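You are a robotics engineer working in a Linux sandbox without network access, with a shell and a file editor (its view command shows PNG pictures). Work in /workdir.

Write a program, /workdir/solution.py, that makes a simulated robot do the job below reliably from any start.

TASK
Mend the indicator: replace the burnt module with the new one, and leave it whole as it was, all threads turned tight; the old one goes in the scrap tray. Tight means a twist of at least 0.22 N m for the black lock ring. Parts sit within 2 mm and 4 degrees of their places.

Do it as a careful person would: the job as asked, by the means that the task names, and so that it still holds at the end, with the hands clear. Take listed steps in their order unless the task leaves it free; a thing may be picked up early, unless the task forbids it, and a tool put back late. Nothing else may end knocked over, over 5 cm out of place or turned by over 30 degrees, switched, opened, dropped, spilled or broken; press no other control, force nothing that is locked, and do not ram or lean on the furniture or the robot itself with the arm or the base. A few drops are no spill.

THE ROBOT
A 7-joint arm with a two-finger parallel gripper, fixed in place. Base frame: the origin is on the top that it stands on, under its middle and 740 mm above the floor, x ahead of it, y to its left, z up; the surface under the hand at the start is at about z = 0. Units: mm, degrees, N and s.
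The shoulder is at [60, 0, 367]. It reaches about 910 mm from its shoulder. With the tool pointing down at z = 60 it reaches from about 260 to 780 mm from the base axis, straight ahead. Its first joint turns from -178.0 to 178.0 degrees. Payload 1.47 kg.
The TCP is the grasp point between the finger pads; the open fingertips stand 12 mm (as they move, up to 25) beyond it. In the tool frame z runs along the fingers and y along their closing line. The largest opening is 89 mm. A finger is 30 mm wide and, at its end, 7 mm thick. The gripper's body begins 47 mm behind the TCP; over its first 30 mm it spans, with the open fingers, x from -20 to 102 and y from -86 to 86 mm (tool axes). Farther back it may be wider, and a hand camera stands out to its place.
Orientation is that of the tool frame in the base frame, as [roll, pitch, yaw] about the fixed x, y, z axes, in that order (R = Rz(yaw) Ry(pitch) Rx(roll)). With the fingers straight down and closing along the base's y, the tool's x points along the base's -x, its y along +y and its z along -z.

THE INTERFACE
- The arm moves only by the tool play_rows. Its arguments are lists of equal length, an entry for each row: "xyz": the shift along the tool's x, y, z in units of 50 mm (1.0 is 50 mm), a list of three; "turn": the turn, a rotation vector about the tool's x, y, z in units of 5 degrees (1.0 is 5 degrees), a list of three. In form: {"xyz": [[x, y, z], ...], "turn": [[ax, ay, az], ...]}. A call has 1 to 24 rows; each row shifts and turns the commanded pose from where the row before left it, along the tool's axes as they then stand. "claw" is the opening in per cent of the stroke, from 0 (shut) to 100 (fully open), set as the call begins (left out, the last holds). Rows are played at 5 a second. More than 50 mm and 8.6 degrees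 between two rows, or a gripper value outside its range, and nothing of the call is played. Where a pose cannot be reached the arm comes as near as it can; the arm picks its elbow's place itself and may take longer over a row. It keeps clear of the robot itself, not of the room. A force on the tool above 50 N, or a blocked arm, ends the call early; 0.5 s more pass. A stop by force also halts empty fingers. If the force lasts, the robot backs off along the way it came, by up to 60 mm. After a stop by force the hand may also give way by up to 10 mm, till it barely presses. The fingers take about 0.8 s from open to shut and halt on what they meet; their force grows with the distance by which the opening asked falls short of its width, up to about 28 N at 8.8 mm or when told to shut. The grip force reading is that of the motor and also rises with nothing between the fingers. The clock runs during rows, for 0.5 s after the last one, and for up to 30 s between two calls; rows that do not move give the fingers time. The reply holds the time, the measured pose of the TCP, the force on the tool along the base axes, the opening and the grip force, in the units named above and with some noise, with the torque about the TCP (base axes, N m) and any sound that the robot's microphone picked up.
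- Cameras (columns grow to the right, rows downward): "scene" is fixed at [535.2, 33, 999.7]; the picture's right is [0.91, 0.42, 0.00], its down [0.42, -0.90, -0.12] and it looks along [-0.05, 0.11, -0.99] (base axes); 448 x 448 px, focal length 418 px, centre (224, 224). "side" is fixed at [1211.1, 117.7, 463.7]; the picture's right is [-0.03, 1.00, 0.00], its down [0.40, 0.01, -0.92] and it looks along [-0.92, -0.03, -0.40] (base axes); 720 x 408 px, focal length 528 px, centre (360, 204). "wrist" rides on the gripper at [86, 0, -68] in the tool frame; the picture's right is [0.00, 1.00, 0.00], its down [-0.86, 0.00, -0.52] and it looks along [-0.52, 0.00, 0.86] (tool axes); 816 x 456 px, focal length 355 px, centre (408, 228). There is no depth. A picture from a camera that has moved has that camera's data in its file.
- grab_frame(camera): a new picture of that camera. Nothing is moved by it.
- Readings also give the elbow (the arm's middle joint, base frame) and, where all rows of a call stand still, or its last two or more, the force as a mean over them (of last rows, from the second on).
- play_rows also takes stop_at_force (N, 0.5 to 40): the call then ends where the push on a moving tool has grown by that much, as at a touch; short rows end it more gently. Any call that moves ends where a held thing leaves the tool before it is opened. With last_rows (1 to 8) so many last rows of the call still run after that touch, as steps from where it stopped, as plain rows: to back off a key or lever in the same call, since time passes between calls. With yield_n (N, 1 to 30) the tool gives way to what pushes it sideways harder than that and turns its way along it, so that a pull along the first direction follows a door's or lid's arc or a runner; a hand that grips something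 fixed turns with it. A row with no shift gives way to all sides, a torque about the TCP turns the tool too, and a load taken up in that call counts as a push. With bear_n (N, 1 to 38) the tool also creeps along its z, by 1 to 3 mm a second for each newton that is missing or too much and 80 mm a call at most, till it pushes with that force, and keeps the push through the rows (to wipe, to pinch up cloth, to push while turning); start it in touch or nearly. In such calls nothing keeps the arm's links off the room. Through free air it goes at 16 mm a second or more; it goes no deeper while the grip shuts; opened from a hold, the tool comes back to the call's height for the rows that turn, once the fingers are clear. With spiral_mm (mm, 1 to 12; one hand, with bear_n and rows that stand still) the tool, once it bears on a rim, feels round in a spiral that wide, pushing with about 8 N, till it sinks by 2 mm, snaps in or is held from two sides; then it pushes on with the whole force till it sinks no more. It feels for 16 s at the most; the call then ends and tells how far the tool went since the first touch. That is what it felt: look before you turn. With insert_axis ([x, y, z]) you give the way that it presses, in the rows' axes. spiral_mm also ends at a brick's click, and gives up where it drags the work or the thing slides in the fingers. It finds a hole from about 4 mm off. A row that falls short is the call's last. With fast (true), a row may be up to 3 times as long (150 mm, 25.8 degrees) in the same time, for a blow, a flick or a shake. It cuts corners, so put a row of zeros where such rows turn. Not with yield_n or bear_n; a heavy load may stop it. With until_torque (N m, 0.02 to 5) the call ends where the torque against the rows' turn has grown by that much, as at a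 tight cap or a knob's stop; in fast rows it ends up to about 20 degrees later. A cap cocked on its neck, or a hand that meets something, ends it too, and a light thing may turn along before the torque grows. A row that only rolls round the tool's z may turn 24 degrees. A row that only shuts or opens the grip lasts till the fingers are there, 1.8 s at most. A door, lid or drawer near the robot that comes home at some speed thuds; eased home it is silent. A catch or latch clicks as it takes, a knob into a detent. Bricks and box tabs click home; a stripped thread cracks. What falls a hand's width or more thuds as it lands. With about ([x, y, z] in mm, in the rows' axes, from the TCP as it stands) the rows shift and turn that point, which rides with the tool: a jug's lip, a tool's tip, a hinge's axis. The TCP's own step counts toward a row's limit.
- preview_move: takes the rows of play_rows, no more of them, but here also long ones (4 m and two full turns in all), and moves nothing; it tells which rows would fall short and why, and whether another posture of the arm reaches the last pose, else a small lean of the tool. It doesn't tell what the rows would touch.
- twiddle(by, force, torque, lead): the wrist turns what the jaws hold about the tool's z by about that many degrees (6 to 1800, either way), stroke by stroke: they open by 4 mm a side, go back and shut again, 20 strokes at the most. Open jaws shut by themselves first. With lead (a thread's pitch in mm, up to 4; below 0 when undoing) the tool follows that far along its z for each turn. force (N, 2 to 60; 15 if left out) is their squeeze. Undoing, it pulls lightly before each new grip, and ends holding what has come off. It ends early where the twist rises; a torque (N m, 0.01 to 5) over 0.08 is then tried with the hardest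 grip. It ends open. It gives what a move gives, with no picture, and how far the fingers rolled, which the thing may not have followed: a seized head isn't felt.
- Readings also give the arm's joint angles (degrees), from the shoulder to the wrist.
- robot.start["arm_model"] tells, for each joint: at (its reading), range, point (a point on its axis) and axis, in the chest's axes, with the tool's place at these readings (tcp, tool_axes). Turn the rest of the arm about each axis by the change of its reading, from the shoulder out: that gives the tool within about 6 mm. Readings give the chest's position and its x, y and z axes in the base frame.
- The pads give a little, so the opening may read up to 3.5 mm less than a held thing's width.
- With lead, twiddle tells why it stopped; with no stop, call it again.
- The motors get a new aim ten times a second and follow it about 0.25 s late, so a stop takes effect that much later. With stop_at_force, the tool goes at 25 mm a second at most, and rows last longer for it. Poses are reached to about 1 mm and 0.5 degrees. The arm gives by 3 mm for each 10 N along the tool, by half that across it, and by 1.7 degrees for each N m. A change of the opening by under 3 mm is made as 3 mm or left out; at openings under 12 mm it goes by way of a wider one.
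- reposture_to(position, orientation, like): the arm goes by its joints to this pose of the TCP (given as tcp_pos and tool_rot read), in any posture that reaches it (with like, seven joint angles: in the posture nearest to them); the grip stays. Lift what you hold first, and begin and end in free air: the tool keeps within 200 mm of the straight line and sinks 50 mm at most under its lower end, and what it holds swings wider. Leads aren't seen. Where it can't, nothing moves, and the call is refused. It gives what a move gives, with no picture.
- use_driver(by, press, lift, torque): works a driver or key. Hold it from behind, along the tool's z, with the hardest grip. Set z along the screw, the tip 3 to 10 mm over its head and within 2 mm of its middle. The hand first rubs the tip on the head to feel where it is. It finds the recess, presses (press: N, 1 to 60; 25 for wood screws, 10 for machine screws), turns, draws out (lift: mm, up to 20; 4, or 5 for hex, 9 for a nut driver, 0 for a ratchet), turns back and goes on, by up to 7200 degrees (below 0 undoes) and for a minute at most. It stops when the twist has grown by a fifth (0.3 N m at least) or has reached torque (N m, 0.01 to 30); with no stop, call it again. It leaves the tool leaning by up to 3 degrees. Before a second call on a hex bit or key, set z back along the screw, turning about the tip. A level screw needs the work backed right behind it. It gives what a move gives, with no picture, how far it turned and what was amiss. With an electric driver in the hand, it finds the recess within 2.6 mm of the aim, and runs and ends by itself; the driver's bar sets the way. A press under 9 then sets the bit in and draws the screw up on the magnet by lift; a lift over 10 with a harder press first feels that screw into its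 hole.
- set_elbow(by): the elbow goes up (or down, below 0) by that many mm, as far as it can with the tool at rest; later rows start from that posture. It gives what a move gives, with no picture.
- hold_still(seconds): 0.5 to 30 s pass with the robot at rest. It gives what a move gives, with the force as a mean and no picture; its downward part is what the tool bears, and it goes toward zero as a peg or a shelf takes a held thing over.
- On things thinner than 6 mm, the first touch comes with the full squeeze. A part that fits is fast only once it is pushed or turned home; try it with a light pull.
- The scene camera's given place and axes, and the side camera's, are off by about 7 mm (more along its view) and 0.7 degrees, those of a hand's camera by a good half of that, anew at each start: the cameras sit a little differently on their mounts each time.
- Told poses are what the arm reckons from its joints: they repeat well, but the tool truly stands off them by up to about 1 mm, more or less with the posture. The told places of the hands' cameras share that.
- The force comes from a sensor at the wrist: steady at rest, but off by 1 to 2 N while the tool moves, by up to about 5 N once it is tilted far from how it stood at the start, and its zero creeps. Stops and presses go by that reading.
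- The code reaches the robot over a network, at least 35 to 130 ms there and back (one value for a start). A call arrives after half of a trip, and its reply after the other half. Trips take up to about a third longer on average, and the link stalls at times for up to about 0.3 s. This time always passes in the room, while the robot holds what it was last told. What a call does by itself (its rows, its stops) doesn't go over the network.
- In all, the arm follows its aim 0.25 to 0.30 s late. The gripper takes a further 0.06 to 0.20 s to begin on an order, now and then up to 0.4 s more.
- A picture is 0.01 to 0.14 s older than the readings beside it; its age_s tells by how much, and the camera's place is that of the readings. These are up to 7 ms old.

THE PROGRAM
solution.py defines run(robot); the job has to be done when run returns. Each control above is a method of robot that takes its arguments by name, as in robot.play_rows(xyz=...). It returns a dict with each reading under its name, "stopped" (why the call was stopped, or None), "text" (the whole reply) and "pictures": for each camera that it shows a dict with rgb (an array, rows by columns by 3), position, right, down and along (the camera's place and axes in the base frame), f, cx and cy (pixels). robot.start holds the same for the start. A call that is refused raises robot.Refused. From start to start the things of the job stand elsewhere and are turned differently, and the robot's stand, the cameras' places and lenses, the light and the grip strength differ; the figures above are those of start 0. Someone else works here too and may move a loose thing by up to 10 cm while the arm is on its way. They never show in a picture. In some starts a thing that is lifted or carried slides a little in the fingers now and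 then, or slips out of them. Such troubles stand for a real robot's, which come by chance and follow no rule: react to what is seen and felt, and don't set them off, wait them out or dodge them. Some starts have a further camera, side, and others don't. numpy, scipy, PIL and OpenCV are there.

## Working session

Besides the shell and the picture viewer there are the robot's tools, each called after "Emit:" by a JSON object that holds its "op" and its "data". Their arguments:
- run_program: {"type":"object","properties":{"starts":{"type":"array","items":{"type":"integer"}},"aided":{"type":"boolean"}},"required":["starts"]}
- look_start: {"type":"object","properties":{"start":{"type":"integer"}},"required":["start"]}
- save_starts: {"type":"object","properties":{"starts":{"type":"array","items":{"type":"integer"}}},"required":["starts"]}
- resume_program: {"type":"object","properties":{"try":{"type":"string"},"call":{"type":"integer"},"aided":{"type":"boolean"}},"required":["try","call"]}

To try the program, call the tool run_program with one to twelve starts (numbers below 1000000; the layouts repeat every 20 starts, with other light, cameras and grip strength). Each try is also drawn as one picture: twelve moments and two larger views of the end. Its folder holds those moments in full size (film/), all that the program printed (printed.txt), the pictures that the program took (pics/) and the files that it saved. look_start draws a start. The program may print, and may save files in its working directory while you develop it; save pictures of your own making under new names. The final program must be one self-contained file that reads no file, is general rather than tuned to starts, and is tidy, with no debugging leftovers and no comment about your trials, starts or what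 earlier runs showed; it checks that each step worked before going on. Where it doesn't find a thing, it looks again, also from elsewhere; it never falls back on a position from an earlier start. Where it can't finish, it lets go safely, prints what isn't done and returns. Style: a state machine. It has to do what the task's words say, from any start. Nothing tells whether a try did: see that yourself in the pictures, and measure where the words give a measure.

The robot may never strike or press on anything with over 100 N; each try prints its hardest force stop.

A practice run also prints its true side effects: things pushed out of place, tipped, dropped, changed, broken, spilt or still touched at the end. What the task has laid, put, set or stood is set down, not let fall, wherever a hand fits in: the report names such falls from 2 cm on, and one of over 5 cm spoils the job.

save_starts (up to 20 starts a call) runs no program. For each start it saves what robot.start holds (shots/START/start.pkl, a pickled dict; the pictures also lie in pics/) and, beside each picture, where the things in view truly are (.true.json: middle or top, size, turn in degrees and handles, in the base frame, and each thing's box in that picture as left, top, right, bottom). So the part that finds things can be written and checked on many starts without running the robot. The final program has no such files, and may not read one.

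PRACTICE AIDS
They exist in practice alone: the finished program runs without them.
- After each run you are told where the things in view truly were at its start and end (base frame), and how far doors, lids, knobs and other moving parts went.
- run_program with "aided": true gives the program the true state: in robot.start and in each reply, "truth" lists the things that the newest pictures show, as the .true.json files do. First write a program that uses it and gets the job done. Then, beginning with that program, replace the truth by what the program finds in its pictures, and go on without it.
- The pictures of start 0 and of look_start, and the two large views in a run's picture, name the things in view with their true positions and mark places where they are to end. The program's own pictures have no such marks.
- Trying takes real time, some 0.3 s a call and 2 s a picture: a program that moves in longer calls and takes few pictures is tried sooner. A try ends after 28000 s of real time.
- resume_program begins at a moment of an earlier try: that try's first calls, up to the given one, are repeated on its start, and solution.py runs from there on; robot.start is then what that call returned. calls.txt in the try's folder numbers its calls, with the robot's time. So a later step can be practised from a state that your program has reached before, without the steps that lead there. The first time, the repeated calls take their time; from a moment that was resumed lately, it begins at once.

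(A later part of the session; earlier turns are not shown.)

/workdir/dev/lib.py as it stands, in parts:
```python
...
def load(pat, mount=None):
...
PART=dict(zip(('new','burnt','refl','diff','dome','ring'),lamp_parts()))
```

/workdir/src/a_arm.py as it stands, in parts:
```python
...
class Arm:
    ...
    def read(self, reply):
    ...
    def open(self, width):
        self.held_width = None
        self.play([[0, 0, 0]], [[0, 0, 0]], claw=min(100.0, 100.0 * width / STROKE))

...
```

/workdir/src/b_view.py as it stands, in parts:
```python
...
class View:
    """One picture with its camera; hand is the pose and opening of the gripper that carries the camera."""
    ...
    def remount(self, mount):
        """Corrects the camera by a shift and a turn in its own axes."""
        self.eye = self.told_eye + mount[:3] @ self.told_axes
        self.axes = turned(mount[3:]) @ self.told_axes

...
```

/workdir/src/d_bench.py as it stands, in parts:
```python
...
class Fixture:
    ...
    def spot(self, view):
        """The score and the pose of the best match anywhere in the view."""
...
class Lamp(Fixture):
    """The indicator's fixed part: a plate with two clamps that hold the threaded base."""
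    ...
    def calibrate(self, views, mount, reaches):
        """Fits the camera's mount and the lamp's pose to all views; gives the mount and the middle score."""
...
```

```bash
cd /workdir && for d in runs/010_start10 runs/011_start10 runs/012_start10 runs/013_start10 runs/013_start23; do echo "== $d"; wc -l $d/printed.txt; tail -45 $d/printed.txt | cut -c1-190; done
```

```text
== runs/010_start10
47 runs/010_start10/printed.txt
35 [7.9, 12.4, -5.3, 134.8, 2.2, 33.0, -36.6]
-35 [16.4, 12.6, -13.6, 134.9, 5.8, 32.9, 30.8]
-105 [25.5, 13.2, -22.6, 134.9, 9.5, 33.1, 98.3]
clock: 30.7 | tcp_pos: [500.1, 19.5, 59.5] | tool_rot: [-179.9, 0.1, 77.7] | ft_force: [-0.2, 0.1, 0.0] | mean force: [-0.15, 0.06, 0.03] | wrist_torque: [-0.02, -0.04, 0.0] | grip_width: 72
clock: 51.9 | tcp_pos: [500.1, 19.5, 60.6] | tool_rot: [-179.9, 0.2, 107.8] | ft_force: [-0.1, -0.1, 0.0] | mean force: [-0.14, 0.02, -0.07] | wrist_torque: [0.0, -0.03, 0.0] | grip_width: 7
clock: 70.9 | tcp_pos: [499.9, 19.7, 61.4] | tool_rot: [-179.9, 0.3, 138.2] | ft_force: [-0.2, 0.2, 0.0] | mean force: [-0.23, 0.16, 0.02] | wrist_torque: [-0.02, -0.04, 0.0] | grip_width: 7
clock: 89.1 | tcp_pos: [500.3, 19.5, 62.6] | tool_rot: [179.7, 0.2, 168.1] | ft_force: [-0.1, 0.1, 0.2] | mean force: [-0.19, 0.07, 0.19] | wrist_torque: [-0.02, -0.03, 0.0] | grip_width: 72
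clock: 106.7 | tcp_pos: [499.4, 19.5, 63.7] | tool_rot: [179.7, 0.0, -162.0] | ft_force: [0.0, 0.1, 0.1] | mean force: [0.02, 0.05, 0.09] | wrist_torque: [-0.02, -0.01, 0.01] | grip_width: 7
clock: 132.4 | tcp_pos: [500.0, 19.5, 69.9] | tool_rot: [-179.8, -0.2, 168.2] | ft_force: [0.0, 0.0, -0.2] | wrist_torque: [0.0, 0.0, -0.01] | grip_width: 56.7 | gripper_force: 27.1 | joint 
ring off (0, 0) real [-0.1  0.2 -3.4] F [-0.1  0.1 -0.2] ([500.0, 20.0, 102.0], 0) -> ([500.0, 20.0, 48.0], 0)
ring off (0, 1) real [-0.   0.4 -3.2] F [-0.2 -0.  -0.6] ([500.0, 19.0, 102.0], 0) -> ([500.0, 20.0, 48.0], 0)
ring off (0, 2) real [  0.5   2.1 -31.5] F [-0.3 -0.2 -0.3] ([500.0, 18.0, 103.0], 1) -> ([501.0, 18.0, 76.0], 0)
ring off (1, 0) real [-0.1  0.5 -3.6] F [-0.4 -0.2 -0.1] ([501.0, 20.0, 102.0], 0) -> ([500.0, 20.0, 48.0], 0)
ring off (-1, 0) real [ -0.2   0.5 -31.4] F [ 0.  -0.1  0.2] ([499.0, 21.0, 102.0], 0) -> ([500.0, 20.0, 76.0], 0)
grasp dome [500.0, 18.9, 81.8] 41.7 [-0.1, 0.0, 0.0]
dome off (0, 0) real [0.7 0.7 0.6] F [-0.4 -0.1 -0.1] ([501.0, 19.0, 106.0], 0) -> ([502.0, 19.0, 65.0], 0)
dome off (0, 1.5) real [-0.4  1.7  0.8] F [-0.   0.  -0.2] ([500.0, 18.0, 106.0], 0) -> ([500.0, 19.0, 65.0], 0)
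dome off (0, 3) real [  0.4   2.6 -28.9] F [-0.2 -0.1  0.3] ([501.0, 18.0, 106.0], 0) -> ([501.0, 18.0, 95.0], 0)
dome off (1.5, 0) real [  1.4   0.3 -25.8] F [-0.1 -0.1  0.1] ([502.0, 20.0, 107.0], 0) -> ([502.0, 20.0, 92.0], 0)
dome off (-1.5, 0) real [-1.   0.3  0.4] F [-0.1 -0.  -0.5] ([499.0, 20.0, 106.0], 1) -> ([499.0, 20.0, 66.0], 1)
dome off (3, 0) real [  2.2   0.  -28.4] F [-0.1  0.1  0.3] ([502.0, 20.0, 106.0], 1) -> ([503.0, 20.0, 95.0], 1)
grasp diff [500.2, 19.6, 89.8] 35.7 [-0.3, 0.0, -0.3]
diff off (0, 0) real [0.3 0.1 0. ] F [-0.4  0.1 -0.2] ([501.0, 20.0, 81.0], 0) -> ([501.0, 20.0, 70.0], 0)
diff off (0, 1) real [0.3 0.7 0.1] F [-0.2 -0.2 -0.4] ([501.0, 19.0, 82.0], 0) -> ([501.0, 20.0, 70.0], 0)
diff off (0, 2) real [-0.4  1.6 -0.1] F [-0.4 -0.7 -0.5] ([501.0, 18.0, 82.0], 1) -> ([501.0, 18.0, 70.0], 1)
diff off (0, 3) real [ 0.5  3.6 -5.8] F [ 0.1 -0.1 -0.4] ([502.0, 17.0, 82.0], 0) -> ([502.0, 17.0, 76.0], 0)
diff off (1, 0) real [ 0.7 -0.1  0.2] F [-0.6 -0.1 -0.3] ([502.0, 20.0, 82.0], 1) -> ([501.0, 20.0, 70.0], 1)
diff off (-1, 0) real [-0.2 -0.   0.5] F [ 0.  -0.1 -0.2] ([500.0, 20.0, 82.0], 0) -> ([501.0, 20.0, 70.0], 0)
diff off (2, 0) real [ 1.2 -0.2 -4.3] F [ 0.  -0.1  0.1] ([502.0, 21.0, 82.0], 0) -> ([502.0, 20.0, 74.0], 3)
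grasp refl [498.5, 19.8, 74.9] 35.1 [-0.2, 0.4, 0.0]
refl off (0, 0) real [-1.3  0.5  0.3] F [-0.2 -0.4 -0.3] ([501.0, 20.0, 76.0], 0) -> ([501.0, 20.0, 56.0], 0)
refl off (0, 1) real [-0.3  0.5 -2.5] F [-0.7 -0.3 -0.5] ([502.0, 20.0, 76.0], 0) -> ([502.0, 20.0, 59.0], 1)
refl off (0, 2) real [ 0.5  2.7 -3.6] F [ 0.2 -0.3 -0.6] ([502.0, 18.0, 76.0], 1) -> ([503.0, 18.0, 60.0], 2)
refl off (0, 3) real [-0.   2.4 -3.6] F [ 0.2 -0.4 -0.4] ([502.0, 18.0, 76.0], 2) -> ([502.0, 18.0, 60.0], 2)
refl off (1, 0) real [ 1.1  0.7 -3.1] F [ 0.  -0.2  0.1] ([503.0, 20.0, 76.0], 2) -> ([503.0, 20.0, 59.0], 3)
refl off (-1, 0) real [-1.1  0.1 -0.6] F [-0.2 -0.2 -0.1] ([501.0, 21.0, 76.0], 2) -> ([501.0, 20.0, 57.0], 2)
refl off (2, 0) real [ 2.3 -0.7 -3.3] F [-0.4 -0.1 -0. ] ([504.0, 22.0, 76.0], 3) -> ([504.0, 21.0, 60.0], 4)
grasp burnt [499.4, 19.8, 75.5] 21.9 [-0.4, 0.0, 0.1]
burnt off (0, 0) real [-0.6  0.6  0.1] F [-0.4 -0.2 -0.2] ([500.0, 20.0, 63.0], 0) -> ([501.0, 20.0, 51.0], 0)
burnt off (0, 1) real [-0.3  0.6 -2. ] F [-0.2 -0.3 -0. ] ([502.0, 20.0, 63.0], 0) -> ([501.0, 20.0, 53.0], 0)
burnt off (0, 2) real [ 0.3  2.1 -3.5] F [-0.5 -0.5 -0.3] ([501.0, 18.0, 64.0], 0) -> ([501.0, 18.0, 55.0], 0)
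burnt off (0, 3) real [-0.1  3.1 -3.8] F [ 0.2 -0.1 -0.4] ([501.0, 17.0, 63.0], 0) -> ([501.0, 17.0, 55.0], 0)
burnt off (1, 0) real [ 0.9 -0.2 -3.1] F [-0.3 -0.3 -0.2] ([502.0, 21.0, 63.0], 0) -> ([502.0, 20.0, 55.0], 0)
burnt off (-1, 0) real [-0.3  0.4  0.4] F [-0.1 -0.4 -0.3] ([500.0, 20.0, 64.0], 0) -> ([501.0, 20.0, 51.0], 0)
burnt off (2, 0) real [ 1.9  0.2 -3.5] F [-0.4 -0.2 -0.8] ([503.0, 21.0, 63.0], 0) -> ([503.0, 20.0, 55.0], 1)
== runs/011_start10
77 runs/011_start10/printed.txt
do p [502.1, 27.6, 59.3] rot [-179.7, -0.1, 76.5] F [0.6, 0.9, 0.8] T [-0.15, -0.01, 0.01] w 56.7 27.8 stopped in row 3: the torque grew by the amount asked; the commanded pose is now the me
p [500.0, 19.7, 60.0] rot [179.8, 0.1, 82.6] F [-0.1, 0.0, 0.2] T [0.0, -0.03, -0.01] w 57.6 27.5  []
  t p [500.0, 19.7, 60.0] rot [179.8, 0.1, 80.4] F [-0.1, -0.2, 0.0] T [0.01, -0.02, 0.04] w 57.6 28.2  []
  t p [500.0, 19.7, 60.0] rot [179.8, 0.1, 78.5] F [0.0, -0.2, 0.0] T [0.01, -0.02, 0.02] w 57.6 27.3  []
  t p [500.0, 19.7, 60.0] rot [179.8, 0.1, 76.3] F [0.0, 0.0, 0.1] T [0.0, -0.02, 0.03] w 57.6 27.7  []
  t p [500.0, 19.7, 59.9] rot [179.8, 0.1, 74.5] F [-0.1, 0.2, -0.1] T [0.0, -0.03, 0.02] w 57.6 27.8  []
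  t p [500.0, 19.7, 59.9] rot [179.8, 0.1, 72.4] F [0.1, 0.1, 0.0] T [0.01, 0.0, 0.03] w 57.6 27.2  []
  t p [500.0, 19.7, 59.9] rot [179.8, 0.1, 70.7] F [-0.3, -0.1, -0.2] T [-0.01, -0.06, 0.01] w 57.6 27.3  []
  t p [500.0, 19.7, 59.9] rot [179.8, 0.1, 68.5] F [-0.2, 0.1, 0.0] T [-0.05, -0.04, 0.03] w 57.6 27.6  []
  t p [500.0, 19.7, 59.9] rot [179.8, 0.1, 66.6] F [-0.2, 0.4, -0.1] T [-0.03, -0.02, 0.03] w 57.6 27.4  []
  t p [500.0, 19.7, 59.9] rot [179.8, 0.1, 64.4] F [-0.1, 0.3, -0.1] T [-0.01, -0.01, 0.04] w 57.6 27.9  []
  t p [500.0, 19.7, 59.9] rot [179.8, 0.1, 62.4] F [-0.2, 0.0, 0.1] T [-0.04, -0.02, 0.03] w 57.6 27.2  []
  t p [500.0, 19.7, 59.9] rot [179.8, 0.1, 60.8] F [-0.1, -0.3, -0.2] T [0.01, -0.02, 0.03] w 57.6 27.8  []
  t p [500.0, 19.7, 59.9] rot [179.8, 0.1, 58.7] F [-0.2, 0.2, -0.1] T [-0.01, -0.03, 0.03] w 57.6 27.6  []
  t p [500.0, 19.8, 59.8] rot [179.8, 0.1, 56.5] F [0.0, 0.5, -0.1] T [0.01, -0.01, 0.03] w 57.6 27.5  []
  t p [500.0, 19.8, 59.8] rot [179.8, 0.1, 54.4] F [0.0, -0.1, -0.2] T [-0.02, 0.01, 0.03] w 57.6 28.0  []
  t p [500.0, 19.8, 59.8] rot [179.8, 0.1, 52.7] F [0.0, -0.3, -0.2] T [-0.01, -0.01, 0.02] w 57.6 27.6  []
  t p [500.0, 19.8, 59.8] rot [179.8, 0.1, 50.6] F [-0.3, 0.1, -0.2] T [-0.01, -0.04, 0.02] w 57.6 27.7  []
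  t p [500.0, 19.8, 59.8] rot [179.8, 0.1, 48.5] F [0.0, 0.7, -0.3] T [-0.04, -0.01, 0.01] w 57.6 27.4  []
  t p [500.0, 19.8, 59.8] rot [179.8, 0.1, 46.3] F [-0.2, 0.2, -0.1] T [-0.02, -0.02, 0.03] w 57.6 27.7  []
  t p [500.0, 19.8, 59.8] rot [179.8, 0.1, 44.7] F [-0.2, -0.2, -0.4] T [0.0, -0.03, 0.03] w 57.6 27.6  []
  t p [500.0, 19.8, 59.8] rot [179.8, 0.1, 42.5] F [0.0, -0.1, -0.4] T [0.01, 0.0, 0.02] w 57.6 27.9  []
  t p [500.0, 19.8, 59.7] rot [179.8, 0.1, 40.5] F [-0.1, 0.3, -0.3] T [-0.01, 0.0, 0.03] w 57.6 27.8  []
  t p [500.0, 19.8, 59.7] rot [179.8, 0.1, 38.5] F [-0.3, 0.3, 0.1] T [-0.01, -0.04, 0.03] w 57.6 27.3  []
  t p [500.0, 19.8, 59.7] rot [179.8, 0.1, 36.5] F [-0.1, -0.1, -0.1] T [0.0, 0.0, 0.03] w 57.6 27.6  []
  t p [500.0, 19.8, 59.7] rot [179.8, 0.1, 34.3] F [-0.2, -0.2, -0.2] T [0.0, -0.03, 0.03] w 57.6 27.7  []
  t p [500.0, 19.8, 59.7] rot [179.8, 0.1, 32.6] F [-0.2, 0.0, -0.3] T [0.01, -0.03, 0.02] w 57.6 27.6  []
  t p [500.0, 19.8, 59.7] rot [179.8, 0.1, 30.7] F [-0.2, 0.3, 0.0] T [-0.01, -0.03, 0.02] w 57.6 27.8  []
  t p [500.0, 19.8, 59.7] rot [179.8, 0.1, 28.6] F [-0.2, 0.2, -0.3] T [-0.02, -0.03, 0.01] w 57.6 28.0  []
  t p [500.0, 19.8, 59.7] rot [179.8, 0.1, 26.5] F [-0.1, 0.0, -0.3] T [0.0, -0.02, 0.01] w 57.6 27.7  []
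  t p [500.0, 19.8, 59.7] rot [179.8, 0.1, 24.3] F [-0.1, 0.2, -0.1] T [-0.03, -0.01, 0.03] w 57.6 27.5  []
  t p [500.0, 19.8, 59.6] rot [179.8, 0.1, 22.7] F [-0.2, 0.2, -0.3] T [-0.04, -0.04, 0.03] w 57.6 27.2  []
clock: 187.4
tcp_pos: [500.0, 19.8, 59.6]
tool_rot: [179.8, 0.1, 22.7]
ft_force: [-0.2, 0.2, -0.3]
wrist_torque: [-0.04, -0.04, 0.03]
grip_width: 57.6
gripper_force: 27.2
joint angles: [-9.4, 27.4, 10.2, 133.7, -14.5, 19.9, -9.4]
elbow: [240.1, -20.1, 603.2]
joints allow a turn about the tool's z of: [240.0, -200.0]
chest position: [-0.2, 0.0, 367.1]
chest axes: [[1.0, 0.0, 0.0], [0.0, 1.0, 0.0], [0.0, 0.0, 1.0]]
([500.0, 20.0, 45.0], 0)
== runs/012_start10
86 runs/012_start10/printed.txt
  hold p [499.8, 20.0, 59.2] h -51.6 F [-0.5, -2.8, 1.0] Tz -0.21 w 57.9  
  hold p [499.8, 20.0, 59.1] h -51.6 F [0.0, -2.3, 1.1] Tz -0.18 w 57.9  
([500.0, 20.0, 43.0], 0, 177.0) p [500.9, 20.1, 60.1] h -51.6 F [0.0, 0.1, 0.0] Tz 0.0 w 68.1  
regrip p [499.1, 20.0, 59.4] h -21.2 F [-2.1, -2.0, 0.3] Tz 0.14 w 57.9  
  T p [499.2, 20.0, 59.1] h -21.8 F [-2.2, -2.4, 0.1] Tz 0.34 w 57.9  
  T p [499.1, 20.0, 59.0] h -22.7 F [-3.2, -3.7, 1.8] Tz 0.13 w 57.9  
  T p [499.4, 20.0, 58.8] h -23.6 F [-0.6, -3.4, -0.1] Tz 0.38 w 57.9  
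  T p [499.4, 20.0, 58.7] h -24.7 F [-0.1, -3.0, 0.0] Tz 0.5 w 57.9  
  T p [499.4, 20.1, 58.6] h -25.4 F [-0.1, -3.2, 0.9] Tz 0.35 w 57.9  
  T p [499.5, 20.0, 58.7] h -26.2 F [-1.5, -3.4, 0.2] Tz 0.6 w 57.9  
  T p [499.4, 20.1, 58.7] h -27.0 F [0.3, -3.8, 0.0] Tz 0.41 w 57.9  
  T p [499.5, 20.1, 58.8] h -28.2 F [-0.4, -4.4, 0.2] Tz 0.63 w 57.9  
  T p [499.2, 20.2, 58.7] h -29.1 F [-0.7, -3.8, 0.5] Tz 0.61 w 57.9  
  T p [499.4, 20.1, 58.7] h -30.1 F [-1.8, -2.5, 0.9] Tz 0.43 w 57.9  
  T p [499.3, 20.2, 58.6] h -31.3 F [-2.4, -3.1, 1.1] Tz 0.5 w 57.9  
  T p [499.3, 20.2, 58.6] h -32.3 F [-0.7, -3.2, 0.1] Tz 0.5 w 57.9  
  T p [499.6, 20.0, 58.6] h -33.6 F [-2.5, -1.9, 0.8] Tz 0.33 w 57.6  
  T p [499.5, 20.1, 58.6] h -34.7 F [-1.0, -2.7, 0.2] Tz 0.38 w 57.6  
  T p [499.2, 20.3, 58.7] h -35.8 F [-0.4, -2.8, 0.0] Tz 0.35 w 57.6  
  T p [499.4, 20.2, 58.8] h -36.8 F [-1.0, -1.6, 0.1] Tz 0.21 w 57.3  
  T p [499.6, 20.1, 58.7] h -37.7 F [-0.6, -1.3, 0.2] Tz 0.1 w 57.3  
  T p [499.4, 20.2, 58.7] h -38.5 F [-0.4, -3.0, 0.0] Tz 0.39 w 57.3  
  T p [499.4, 20.3, 58.6] h -39.4 F [-2.5, -2.3, -0.2] Tz 0.52 w 56.7  
  T p [499.4, 20.2, 58.7] h -40.5 F [0.1, -1.0, -0.1] Tz 0.53 w 56.7  
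  T p [499.4, 20.3, 58.8] h -41.3 F [-2.2, -0.4, -0.1] Tz 0.67 w 56.7  
  T p [499.4, 20.3, 58.6] h -42.0 F [0.1, 0.2, 0.9] Tz 0.6 w 57.3  
  T p [499.4, 20.4, 58.7] h -43.1 F [-1.2, 0.3, 1.0] Tz 0.57 w 57.3  
  T p [499.2, 20.5, 58.7] h -44.0 F [-3.4, -0.4, 0.1] Tz 0.68 w 57.3  
  T p [499.6, 20.2, 58.7] h -45.1 F [-2.9, -1.0, 0.1] Tz 0.79 w 57.3  
  T p [499.7, 20.1, 58.7] h -45.8 F [-1.4, -2.6, 0.0] Tz 0.86 w 57.6  
  T p [499.8, 20.0, 58.6] h -46.8 F [-1.7, -2.8, 0.3] Tz 0.82 w 57.6  
  T p [499.8, 20.1, 58.7] h -47.9 F [-1.7, -2.9, 0.0] Tz 0.73 w 57.6  
  T p [499.6, 20.2, 58.6] h -49.0 F [-0.9, -2.7, 0.1] Tz 0.72 w 57.6  
  T p [499.5, 20.4, 58.7] h -49.9 F [-1.3, -1.3, 0.1] Tz 0.66 w 57.9  
  T p [499.3, 20.7, 58.6] h -51.1 F [-0.8, -0.4, 0.6] Tz 0.59 w 57.9  
  T p [499.4, 20.7, 58.5] h -52.1 F [-2.3, -0.7, 0.1] Tz 0.64 w 57.9  
  T p [499.5, 20.5, 58.6] h -53.0 F [-1.0, -0.5, 0.2] Tz 0.61 w 57.9  
  T p [499.4, 20.5, 58.6] h -54.1 F [-0.9, -0.5, 0.4] Tz 0.55 w 57.9  
  T p [499.3, 20.7, 58.6] h -55.2 F [-0.6, 0.0, 0.7] Tz 0.44 w 57.9  
  T p [499.5, 20.6, 58.5] h -56.3 F [-2.1, -1.2, -0.1] Tz 0.46 w 57.9  
  T p [499.4, 20.8, 58.7] h -57.6 F [0.1, 0.9, -0.1] Tz 0.33 w 57.9  
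  T p [499.6, 20.5, 58.9] h -58.7 F [-2.9, -0.5, -0.1] Tz 0.39 w 57.6  
  T p [499.5, 20.5, 59.0] h -59.3 F [-0.2, -0.4, -0.2] Tz 0.43 w 57.6  
  T p [499.5, 20.5, 59.4] h -60.7 F [-0.1, 0.3, -0.2] Tz 0.31 w 57.6  
([500.0, 20.0, 43.0], 0, 171.0)
== runs/013_start10
25 runs/013_start10/printed.txt
   after regrip 180.0 undo [0.08, 0.01, 0.06, -0.03, -0.03, -0.01, 0.02, -0.04, -0.04, -0.04, -0.04, 0.0, -0.03, 0.03] -173.0
until 0.3 1 p [500.1, 19.5, 58.1] h -8.1 F [0.0, -1.7, 0.0] Tz -0.23 w 57.6 stopped in row 19: the torque grew by the amount asked; the commanded pose is now the measured one 
   yaw 177.0
   after regrip 176.0 undo [-0.11, 0.12, 0.09, 0.11, -0.17, -0.12, 0.01, 0.09, -0.11, -0.03, -0.07, -0.06, -0.02, -0.02] -178.0
until 0.4 1 p [500.6, 19.8, 58.4] h 2.7 F [0.1, 0.6, -0.1] Tz -0.06 w 57.6 stopped in row 15: the torque grew by the amount asked; the commanded pose is now the measured one 
   yaw 175.0
   after regrip 175.0 undo [-0.17, -0.15, -0.27, -0.19, -0.16, -0.07, -0.05, -0.07, -0.04, -0.04, -0.04, -0.04, -0.04, -0.03] -175.0
until 0.5 1 p [500.8, 19.7, 59.3] h 5.3 F [0.2, -3.2, 0.5] Tz -0.15 w 56.7 stopped in row 19: the torque grew by the amount asked; the commanded pose is now the measured one 
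   yaw 174.0
   after regrip 174.0 undo [-0.05, -0.41, -0.26, -0.14, -0.12, -0.17, -0.2, -0.18, -0.05, -0.25, -0.24, -0.28, -0.16, 0.07] 178.0
until 0.4 3 p [500.4, 19.8, 58.5] h 20.0 F [0.1, 1.2, -0.1] Tz -0.5 w 57.9 stopped in row 13: the torque grew by the amount asked; the commanded pose is now the measured one 
   yaw 174.0
   after regrip 174.0 undo [-0.02, 0.0, -0.25, 0.01, 0.01, -0.2, -0.08, -0.29, -0.03, 0.0, 0.05, 0.11, -0.1, -0.42] 174.0
until 0.15 10 p [501.0, 20.0, 58.6] h 32.0 F [2.2, 0.2, -0.2] Tz -0.16 w 56.7 stopped in row 5: the torque grew by the amount asked; the commanded pose is now the measured one 
   yaw 179.0
   after regrip 179.0 undo [0.13, -0.04, -0.01, -0.07, -0.03, 0.05, -0.06, 0.01, -0.02, -0.01, -0.05, -0.03, -0.04, -0.04] -174.0
twiddle 0.3 p [499.5, 19.5, 58.9] h 25.5 F [-0.1, 0.0, -0.1] Tz 0.0 w 72.3 the twist at the wrist rose to the torque asked for  [-3.0, 27.0, 4.6, 134.3, -6.2, 18.7, -18.4] ['fingers rolled: 
   yaw 171.0
   after regrip 171.0 undo [-0.54, -0.53, -0.67, -0.67, -0.69, -0.75, -0.29, -0.62, -0.5, -0.51, -0.47, -0.41, -0.28, -0.46] 172.0
twiddle 0.4 p [500.7, 19.9, 58.4] h 24.9 F [0.2, 0.2, 0.0] Tz -0.01 w 71.1 the twist at the wrist rose to the torque asked for  [-2.7, 27.2, 4.4, 134.0, -6.0, 18.8, -18.0] ['fingers rolled: 
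   yaw 171.0
   after regrip 171.0 undo [-0.34, -0.26, -0.3, -0.45, -0.23, -0.47, -0.2, -0.51, -0.2, -0.26, -0.11, -0.27, -0.16, -0.25] 171.0
twiddle 0.5 p [501.4, 20.0, 58.9] h 21.7 F [0.0, 0.2, 0.0] Tz -0.01 w 71.1 the twist at the wrist rose to the torque asked for  [-2.3, 27.2, 4.2, 133.6, -4.9, 19.3, -15.8] ['fingers rolled: 
   yaw 169.0
   after regrip 169.0 undo [-0.06, -0.02, 0.09, -0.25, -0.28, -0.2, 0.2, 0.03, -0.03, 0.08, -0.2, -0.25, -0.39, -0.38] 169.0
== runs/013_start23
25 runs/013_start23/printed.txt
   after regrip 180.0 undo [0.09, -0.02, 0.05, 0.08, -0.01, -0.01, -0.03, -0.04, -0.02, -0.03, -0.03, -0.03, -0.03, -0.03] -172.0
until 0.3 1 p [550.2, 69.7, 58.9] h -3.6 F [-0.6, -0.7, 0.0] Tz 0.1 w 58.0 stopped in row 19: the torque grew by the amount asked; the commanded pose is now the measured one 
   yaw 177.0
   after regrip 177.0 undo [-0.1, -0.16, -0.11, -0.09, -0.05, -0.09, 0.05, -0.08, -0.04, -0.02, -0.03, -0.03, -0.04, -0.02] -173.0
until 0.4 1 p [550.6, 69.9, 58.8] h 4.2 F [-1.3, 0.1, 0.3] Tz -0.14 w 57.2 stopped in row 18: the torque grew by the amount asked; the commanded pose is now the measured one 
   yaw 176.0
   after regrip 176.0 undo [-0.28, -0.16, -0.16, -0.02, 0.05, -0.15, -0.15, -0.09, 0.03, -0.02, -0.05, 0.0, -0.04, -0.03] -176.0
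until 0.5 1 p [550.3, 70.0, 58.8] h 7.3 F [-0.9, 0.9, 0.3] Tz -0.27 w 56.7 stopped in row 23: the torque grew by the amount asked; the commanded pose is now the measured one 
   yaw 175.0
   after regrip 175.0 undo [-0.3, -0.25, -0.08, -0.28, -0.06, -0.37, -0.19, -0.21, 0.09, -0.09, -0.15, -0.04, -0.13, -0.23] 175.0
until 0.4 3 p [549.8, 69.8, 58.5] h 28.7 F [-0.2, -2.3, 1.0] Tz -0.17 w 56.7 stopped in row 12: the torque grew by the amount asked; the commanded pose is now the measured one 
   yaw 175.0
   after regrip 175.0 undo [0.22, 0.16, -0.18, 0.09, -0.34, -0.23, 0.15, -0.24, 0.19, 0.15, -0.19, 0.04, 0.12, -0.11] 180.0
until 0.15 10 p [550.8, 70.4, 59.8] h 31.9 F [1.0, 1.7, 0.5] Tz -0.23 w 56.7 stopped in row 6: the torque grew by the amount asked; the commanded pose is now the measured one 
   yaw 178.0
   after regrip 178.0 undo [0.23, -0.09, 0.09, -0.01, 0.14, -0.06, 0.1, -0.11, -0.1, 0.02, -0.03, -0.02, -0.03, -0.02] -175.0
twiddle 0.3 p [550.6, 70.1, 58.9] h 31.0 F [-0.5, 0.0, 0.4] Tz 0.0 w 72.3 the twist at the wrist rose to the torque asked for  [1.9, 33.4, 5.8, 121.8, -7.5, 25.1, -17.5] ['fingers rolled: 41
   yaw 176.0
   after regrip 176.0 undo [-0.12, -0.33, -0.09, 0.0, 0.09, -0.09, -0.05, 0.01, 0.03, -0.03, 0.03, 0.03, 0.04, -0.03] -174.0
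twiddle 0.4 p [549.4, 69.4, 58.4] h 43.0 F [-0.2, -0.3, 0.0] Tz 0.01 w 72.0 the twist at the wrist rose to the torque asked for  [-0.6, 33.7, 8.1, 121.6, -10.8, 25.7, -27.1] ['fingers rolled
   yaw 172.0
   after regrip 172.0 undo [0.0, -0.33, -0.35, -0.36, -0.25, -0.18, -0.4, -0.36, -0.1, -0.1, -0.23, -0.24, -0.19, -0.17] 172.0
twiddle 0.5 p [550.8, 70.3, 58.9] h 23.8 F [0.0, 0.1, 0.2] Tz 0.0 w 71.2 the twist at the wrist rose to the torque asked for  [3.0, 33.4, 4.7, 121.8, -5.8, 24.9, -11.6] ['fingers rolled: 20.
   yaw 171.0
   after regrip 171.0 undo [-0.04, -0.18, -0.23, 0.09, -0.32, -0.32, -0.62, -0.49, -0.51, -0.28, -0.46, -0.41, -0.61, -0.67] 172.0
```

```bash
cd /workdir && cat > /tmp/t.py <<'E'
exec(open('/workdir/dev/lib.py').read())
rng=np.random.default_rng(0)
for run in ['019_start30','020_start21','020_start25','020_start37','020_start39']:
    vs=load(f'/workdir/runs/{run}/shot_00[2-9]_*.pkl')
    ref=load(f'/workdir/runs/{run}/shot_010_*.pkl')[0].d
    print(run, ref['mount'], ref['lamp'])
    for trial in range(5):
        want=np.zeros(6) if trial==0 else ref['mount']+np.r_[rng.normal(0,6,3),rng.normal(0,.6,3)]
        out=[]
        for mode in (0,1):
            high=[]
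            for v in vs[:4]:
                v.remount(want); r,d,a=v.axes
                high.append(View(dict(rgb=v.rgb,f=v.f,cx=v.middle[0]+.5,cy=v.middle[1]+.5,right=r,down=d,along=a), v.eye, v.hand))
            lamp=Lamp(PART['dome']); sp=[lamp.spot(v) for v in high]
            m=np.zeros(6)
            if mode==0:
                lamp.pose=max(sp,key=first)[1]
            else:
                lamp.pose=max(sp,key=first)[1]
                m,_=lamp.calibrate([v.coarse for v in high],m,(12,10,8,6,4,3))
            m,s=lamp.calibrate(high,m,(10,8,6,4,3,2,2) if mode==0 else (4,3,2,2))
            out.append('%.2f %s'%(s, lamp.pose-ref['lamp']))
        print('  ', want-ref['mount'], ['%.2f'%x[0] for x in sp], *out)
E
time python3 /tmp/t.py
```

```text
019_start30 [-1.69  2.68  0.46  0.27  0.12  0.09] [499.94  19.57   0.17]
   [ 1.69 -2.68 -0.46 -0.27 -0.12 -0.09] ['0.90', '0.91', '0.97', '0.96'] 0.94 [-0.13  0.01 -0.04] 0.94 [-0.13  0.01 -0.02]
   [ 0.75 -0.79  3.84  0.06 -0.32  0.22] ['0.90', '0.91', '0.96', '0.94'] 0.94 [-0.12  0.05  0.31] 0.94 [-0.12  0.05  0.32]
   [ 7.82  5.68 -4.22 -0.76 -0.37  0.02] ['0.91', '0.89', '0.91', '0.92'] 0.26 [-6.86  1.19  0.12] 0.94 [-0.12  0.03  0.11]
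   [-13.95  -1.31  -7.48  -0.44  -0.33  -0.19] ['0.91', '0.89', '0.91', '0.94'] 0.15 [10.38 -6.41  0.05] 0.94 [-0.12  0.04  0.19]
   [ 2.47  6.26 -0.77  0.82 -0.4   0.21] ['0.90', '0.88', '0.91', '0.93'] 0.12 [-4.5  10.46  0.42] 0.94 [-0.12  0.05  0.34]
020_start21 [ 4.5   5.09 -2.75 -0.11 -0.48  0.33] [ 399.65 -369.76    0.65]
   [-4.5  -5.09  2.75  0.11  0.48 -0.33] ['0.95', '0.91', '0.87', '0.90'] 0.92 [ 0.09 -0.21 -0.5 ] 0.92 [ 0.1  -0.21 -0.52]
   [ 5.42  0.56 -4.46 -0.55 -0.27  0.13] ['0.95', '0.93', '0.89', '0.90'] 0.92 [ 0.04 -0.18  0.12] 0.92 [ 0.04 -0.18  0.1 ]
   [-6.06 -1.26 -0.96  0.32  0.13  0.21] ['0.96', '0.93', '0.88', '0.90'] 0.92 [ 0.03 -0.18  0.15] 0.92 [ 0.03 -0.18  0.13]
   [-3.92 -0.78  4.7   0.9  -0.76  0.91] ['0.96', '0.91', '0.88', '0.90'] 0.24 [-3.82 -2.56  1.1 ] 0.92 [-0.07 -0.13  1.11]
   [ 8.08  4.69  1.59 -0.19  0.87  1.18] ['0.96', '0.92', '0.88', '0.90'] 0.92 [ 0.01 -0.17  0.4 ] 0.92 [ 0.01 -0.17  0.36]
020_start25 [-3.11 -0.45 -2.73 -0.39  0.14 -0.05] [550.62  70.62  -0.26]
   [ 3.11  0.45  2.73  0.39 -0.14  0.05] ['0.88', '0.89', '0.95', '0.95'] 0.92 [-0.01 -0.    0.07] 0.92 [-0.01  0.    0.06]
   [10.81  7.89  2.14 -0.72 -0.    0.39] ['0.89', '0.89', '0.95', '0.96'] 0.27 [-6.63  1.2   0.26] 0.92 [ 0.   -0.    0.17]
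   [-7.73  2.37  2.58  0.42 -0.71 -0.4 ] ['0.89', '0.89', '0.94', '0.95'] 0.45 [ 0.8   3.23 -0.07] 0.92 [-0.01 -0.    0.12]
   [-2.62 -7.02 10.44 -0.3   0.2  -0.16] ['0.54', '0.54', '0.66', '0.63'] 0.92 [-0.02  0.02 -0.15] 0.92 [-0.02  0.02 -0.16]
   [ 9.5   7.92  3.8  -1.32  0.03  0.41] ['0.88', '0.89', '0.95', '0.96'] 0.40 [-3.72  0.7   0.23] 0.92 [ 0.   -0.    0.19]
020_start37 [ 1.7   5.06  1.6   0.64 -0.31  0.32] [400.22  19.66  -0.23]
   [-1.7  -5.06 -1.6  -0.64  0.31 -0.32] ['0.84', '0.81', '0.85', '0.84'] 0.42 [ 2.66  3.23 -0.42] 0.84 [ 0.22 -0.05 -0.34]
   [ 6.02 -3.71 10.93 -0.79 -0.4   0.56] ['0.61', '0.55', '0.51', '0.60'] 0.29 [-5.39 -2.25  0.61] 0.84 [0.13 0.06 0.63]
   [ 0.29 12.01  1.13 -0.38 -0.23 -0.65] ['0.83', '0.84', '0.85', '0.84'] 0.36 [-2.19 -5.01 -0.62] 0.84 [ 0.23 -0.06 -0.39]
   [-7.67  3.78  3.49  0.78 -0.45  1.01] ['0.85', '0.83', '0.85', '0.84'] 0.21 [5.78 9.69 1.07] 0.84 [0.07 0.13 1.21]
   [-1.72  9.45 -2.6  -0.44  0.15  0.62] ['0.82', '0.83', '0.85', '0.82'] 0.84 [0.15 0.05 0.51] 0.84 [0.15 0.05 0.5 ]
020_start39 [  1.11   3.53 -10.52  -0.1   -0.61   1.24] [350.09 -80.95   1.06]
   [-1.11 -3.53 10.52  0.1   0.61 -1.24] ['0.68', '0.69', '0.67', '0.80'] 0.94 [-0.26  0.32 -1.15] 0.94 [-0.25  0.31 -1.09]
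   [ 0.97 -3.51 -8.05 -0.84  0.3   0.59] ['0.93', '0.94', '0.87', '0.91'] 0.22 [ 6.35 -9.64  0.45] 0.94 [0.01 0.17 0.48]
   [-0.99 -6.45  5.24 -0.77 -0.43  0.37] ['0.79', '0.81', '0.76', '0.81'] 0.33 [ 2.63 -4.94  0.73] 0.94 [0.05 0.15 0.69]
   [-13.5    2.32  -3.49   0.07  -0.05   0.12] ['0.92', '0.91', '0.86', '0.92'] 0.23 [11.34 -1.66  0.26] 0.94 [0.01 0.17 0.46]
   [ 4.17 -4.55  8.53  0.44  0.51  0.7 ] ['0.74', '0.79', '0.74', '0.83'] 0.94 [0.   0.16 0.42] 0.94 [0.   0.17 0.43]
real	0m40.140s
user	0m39.928s
sys	0m0.520s
```

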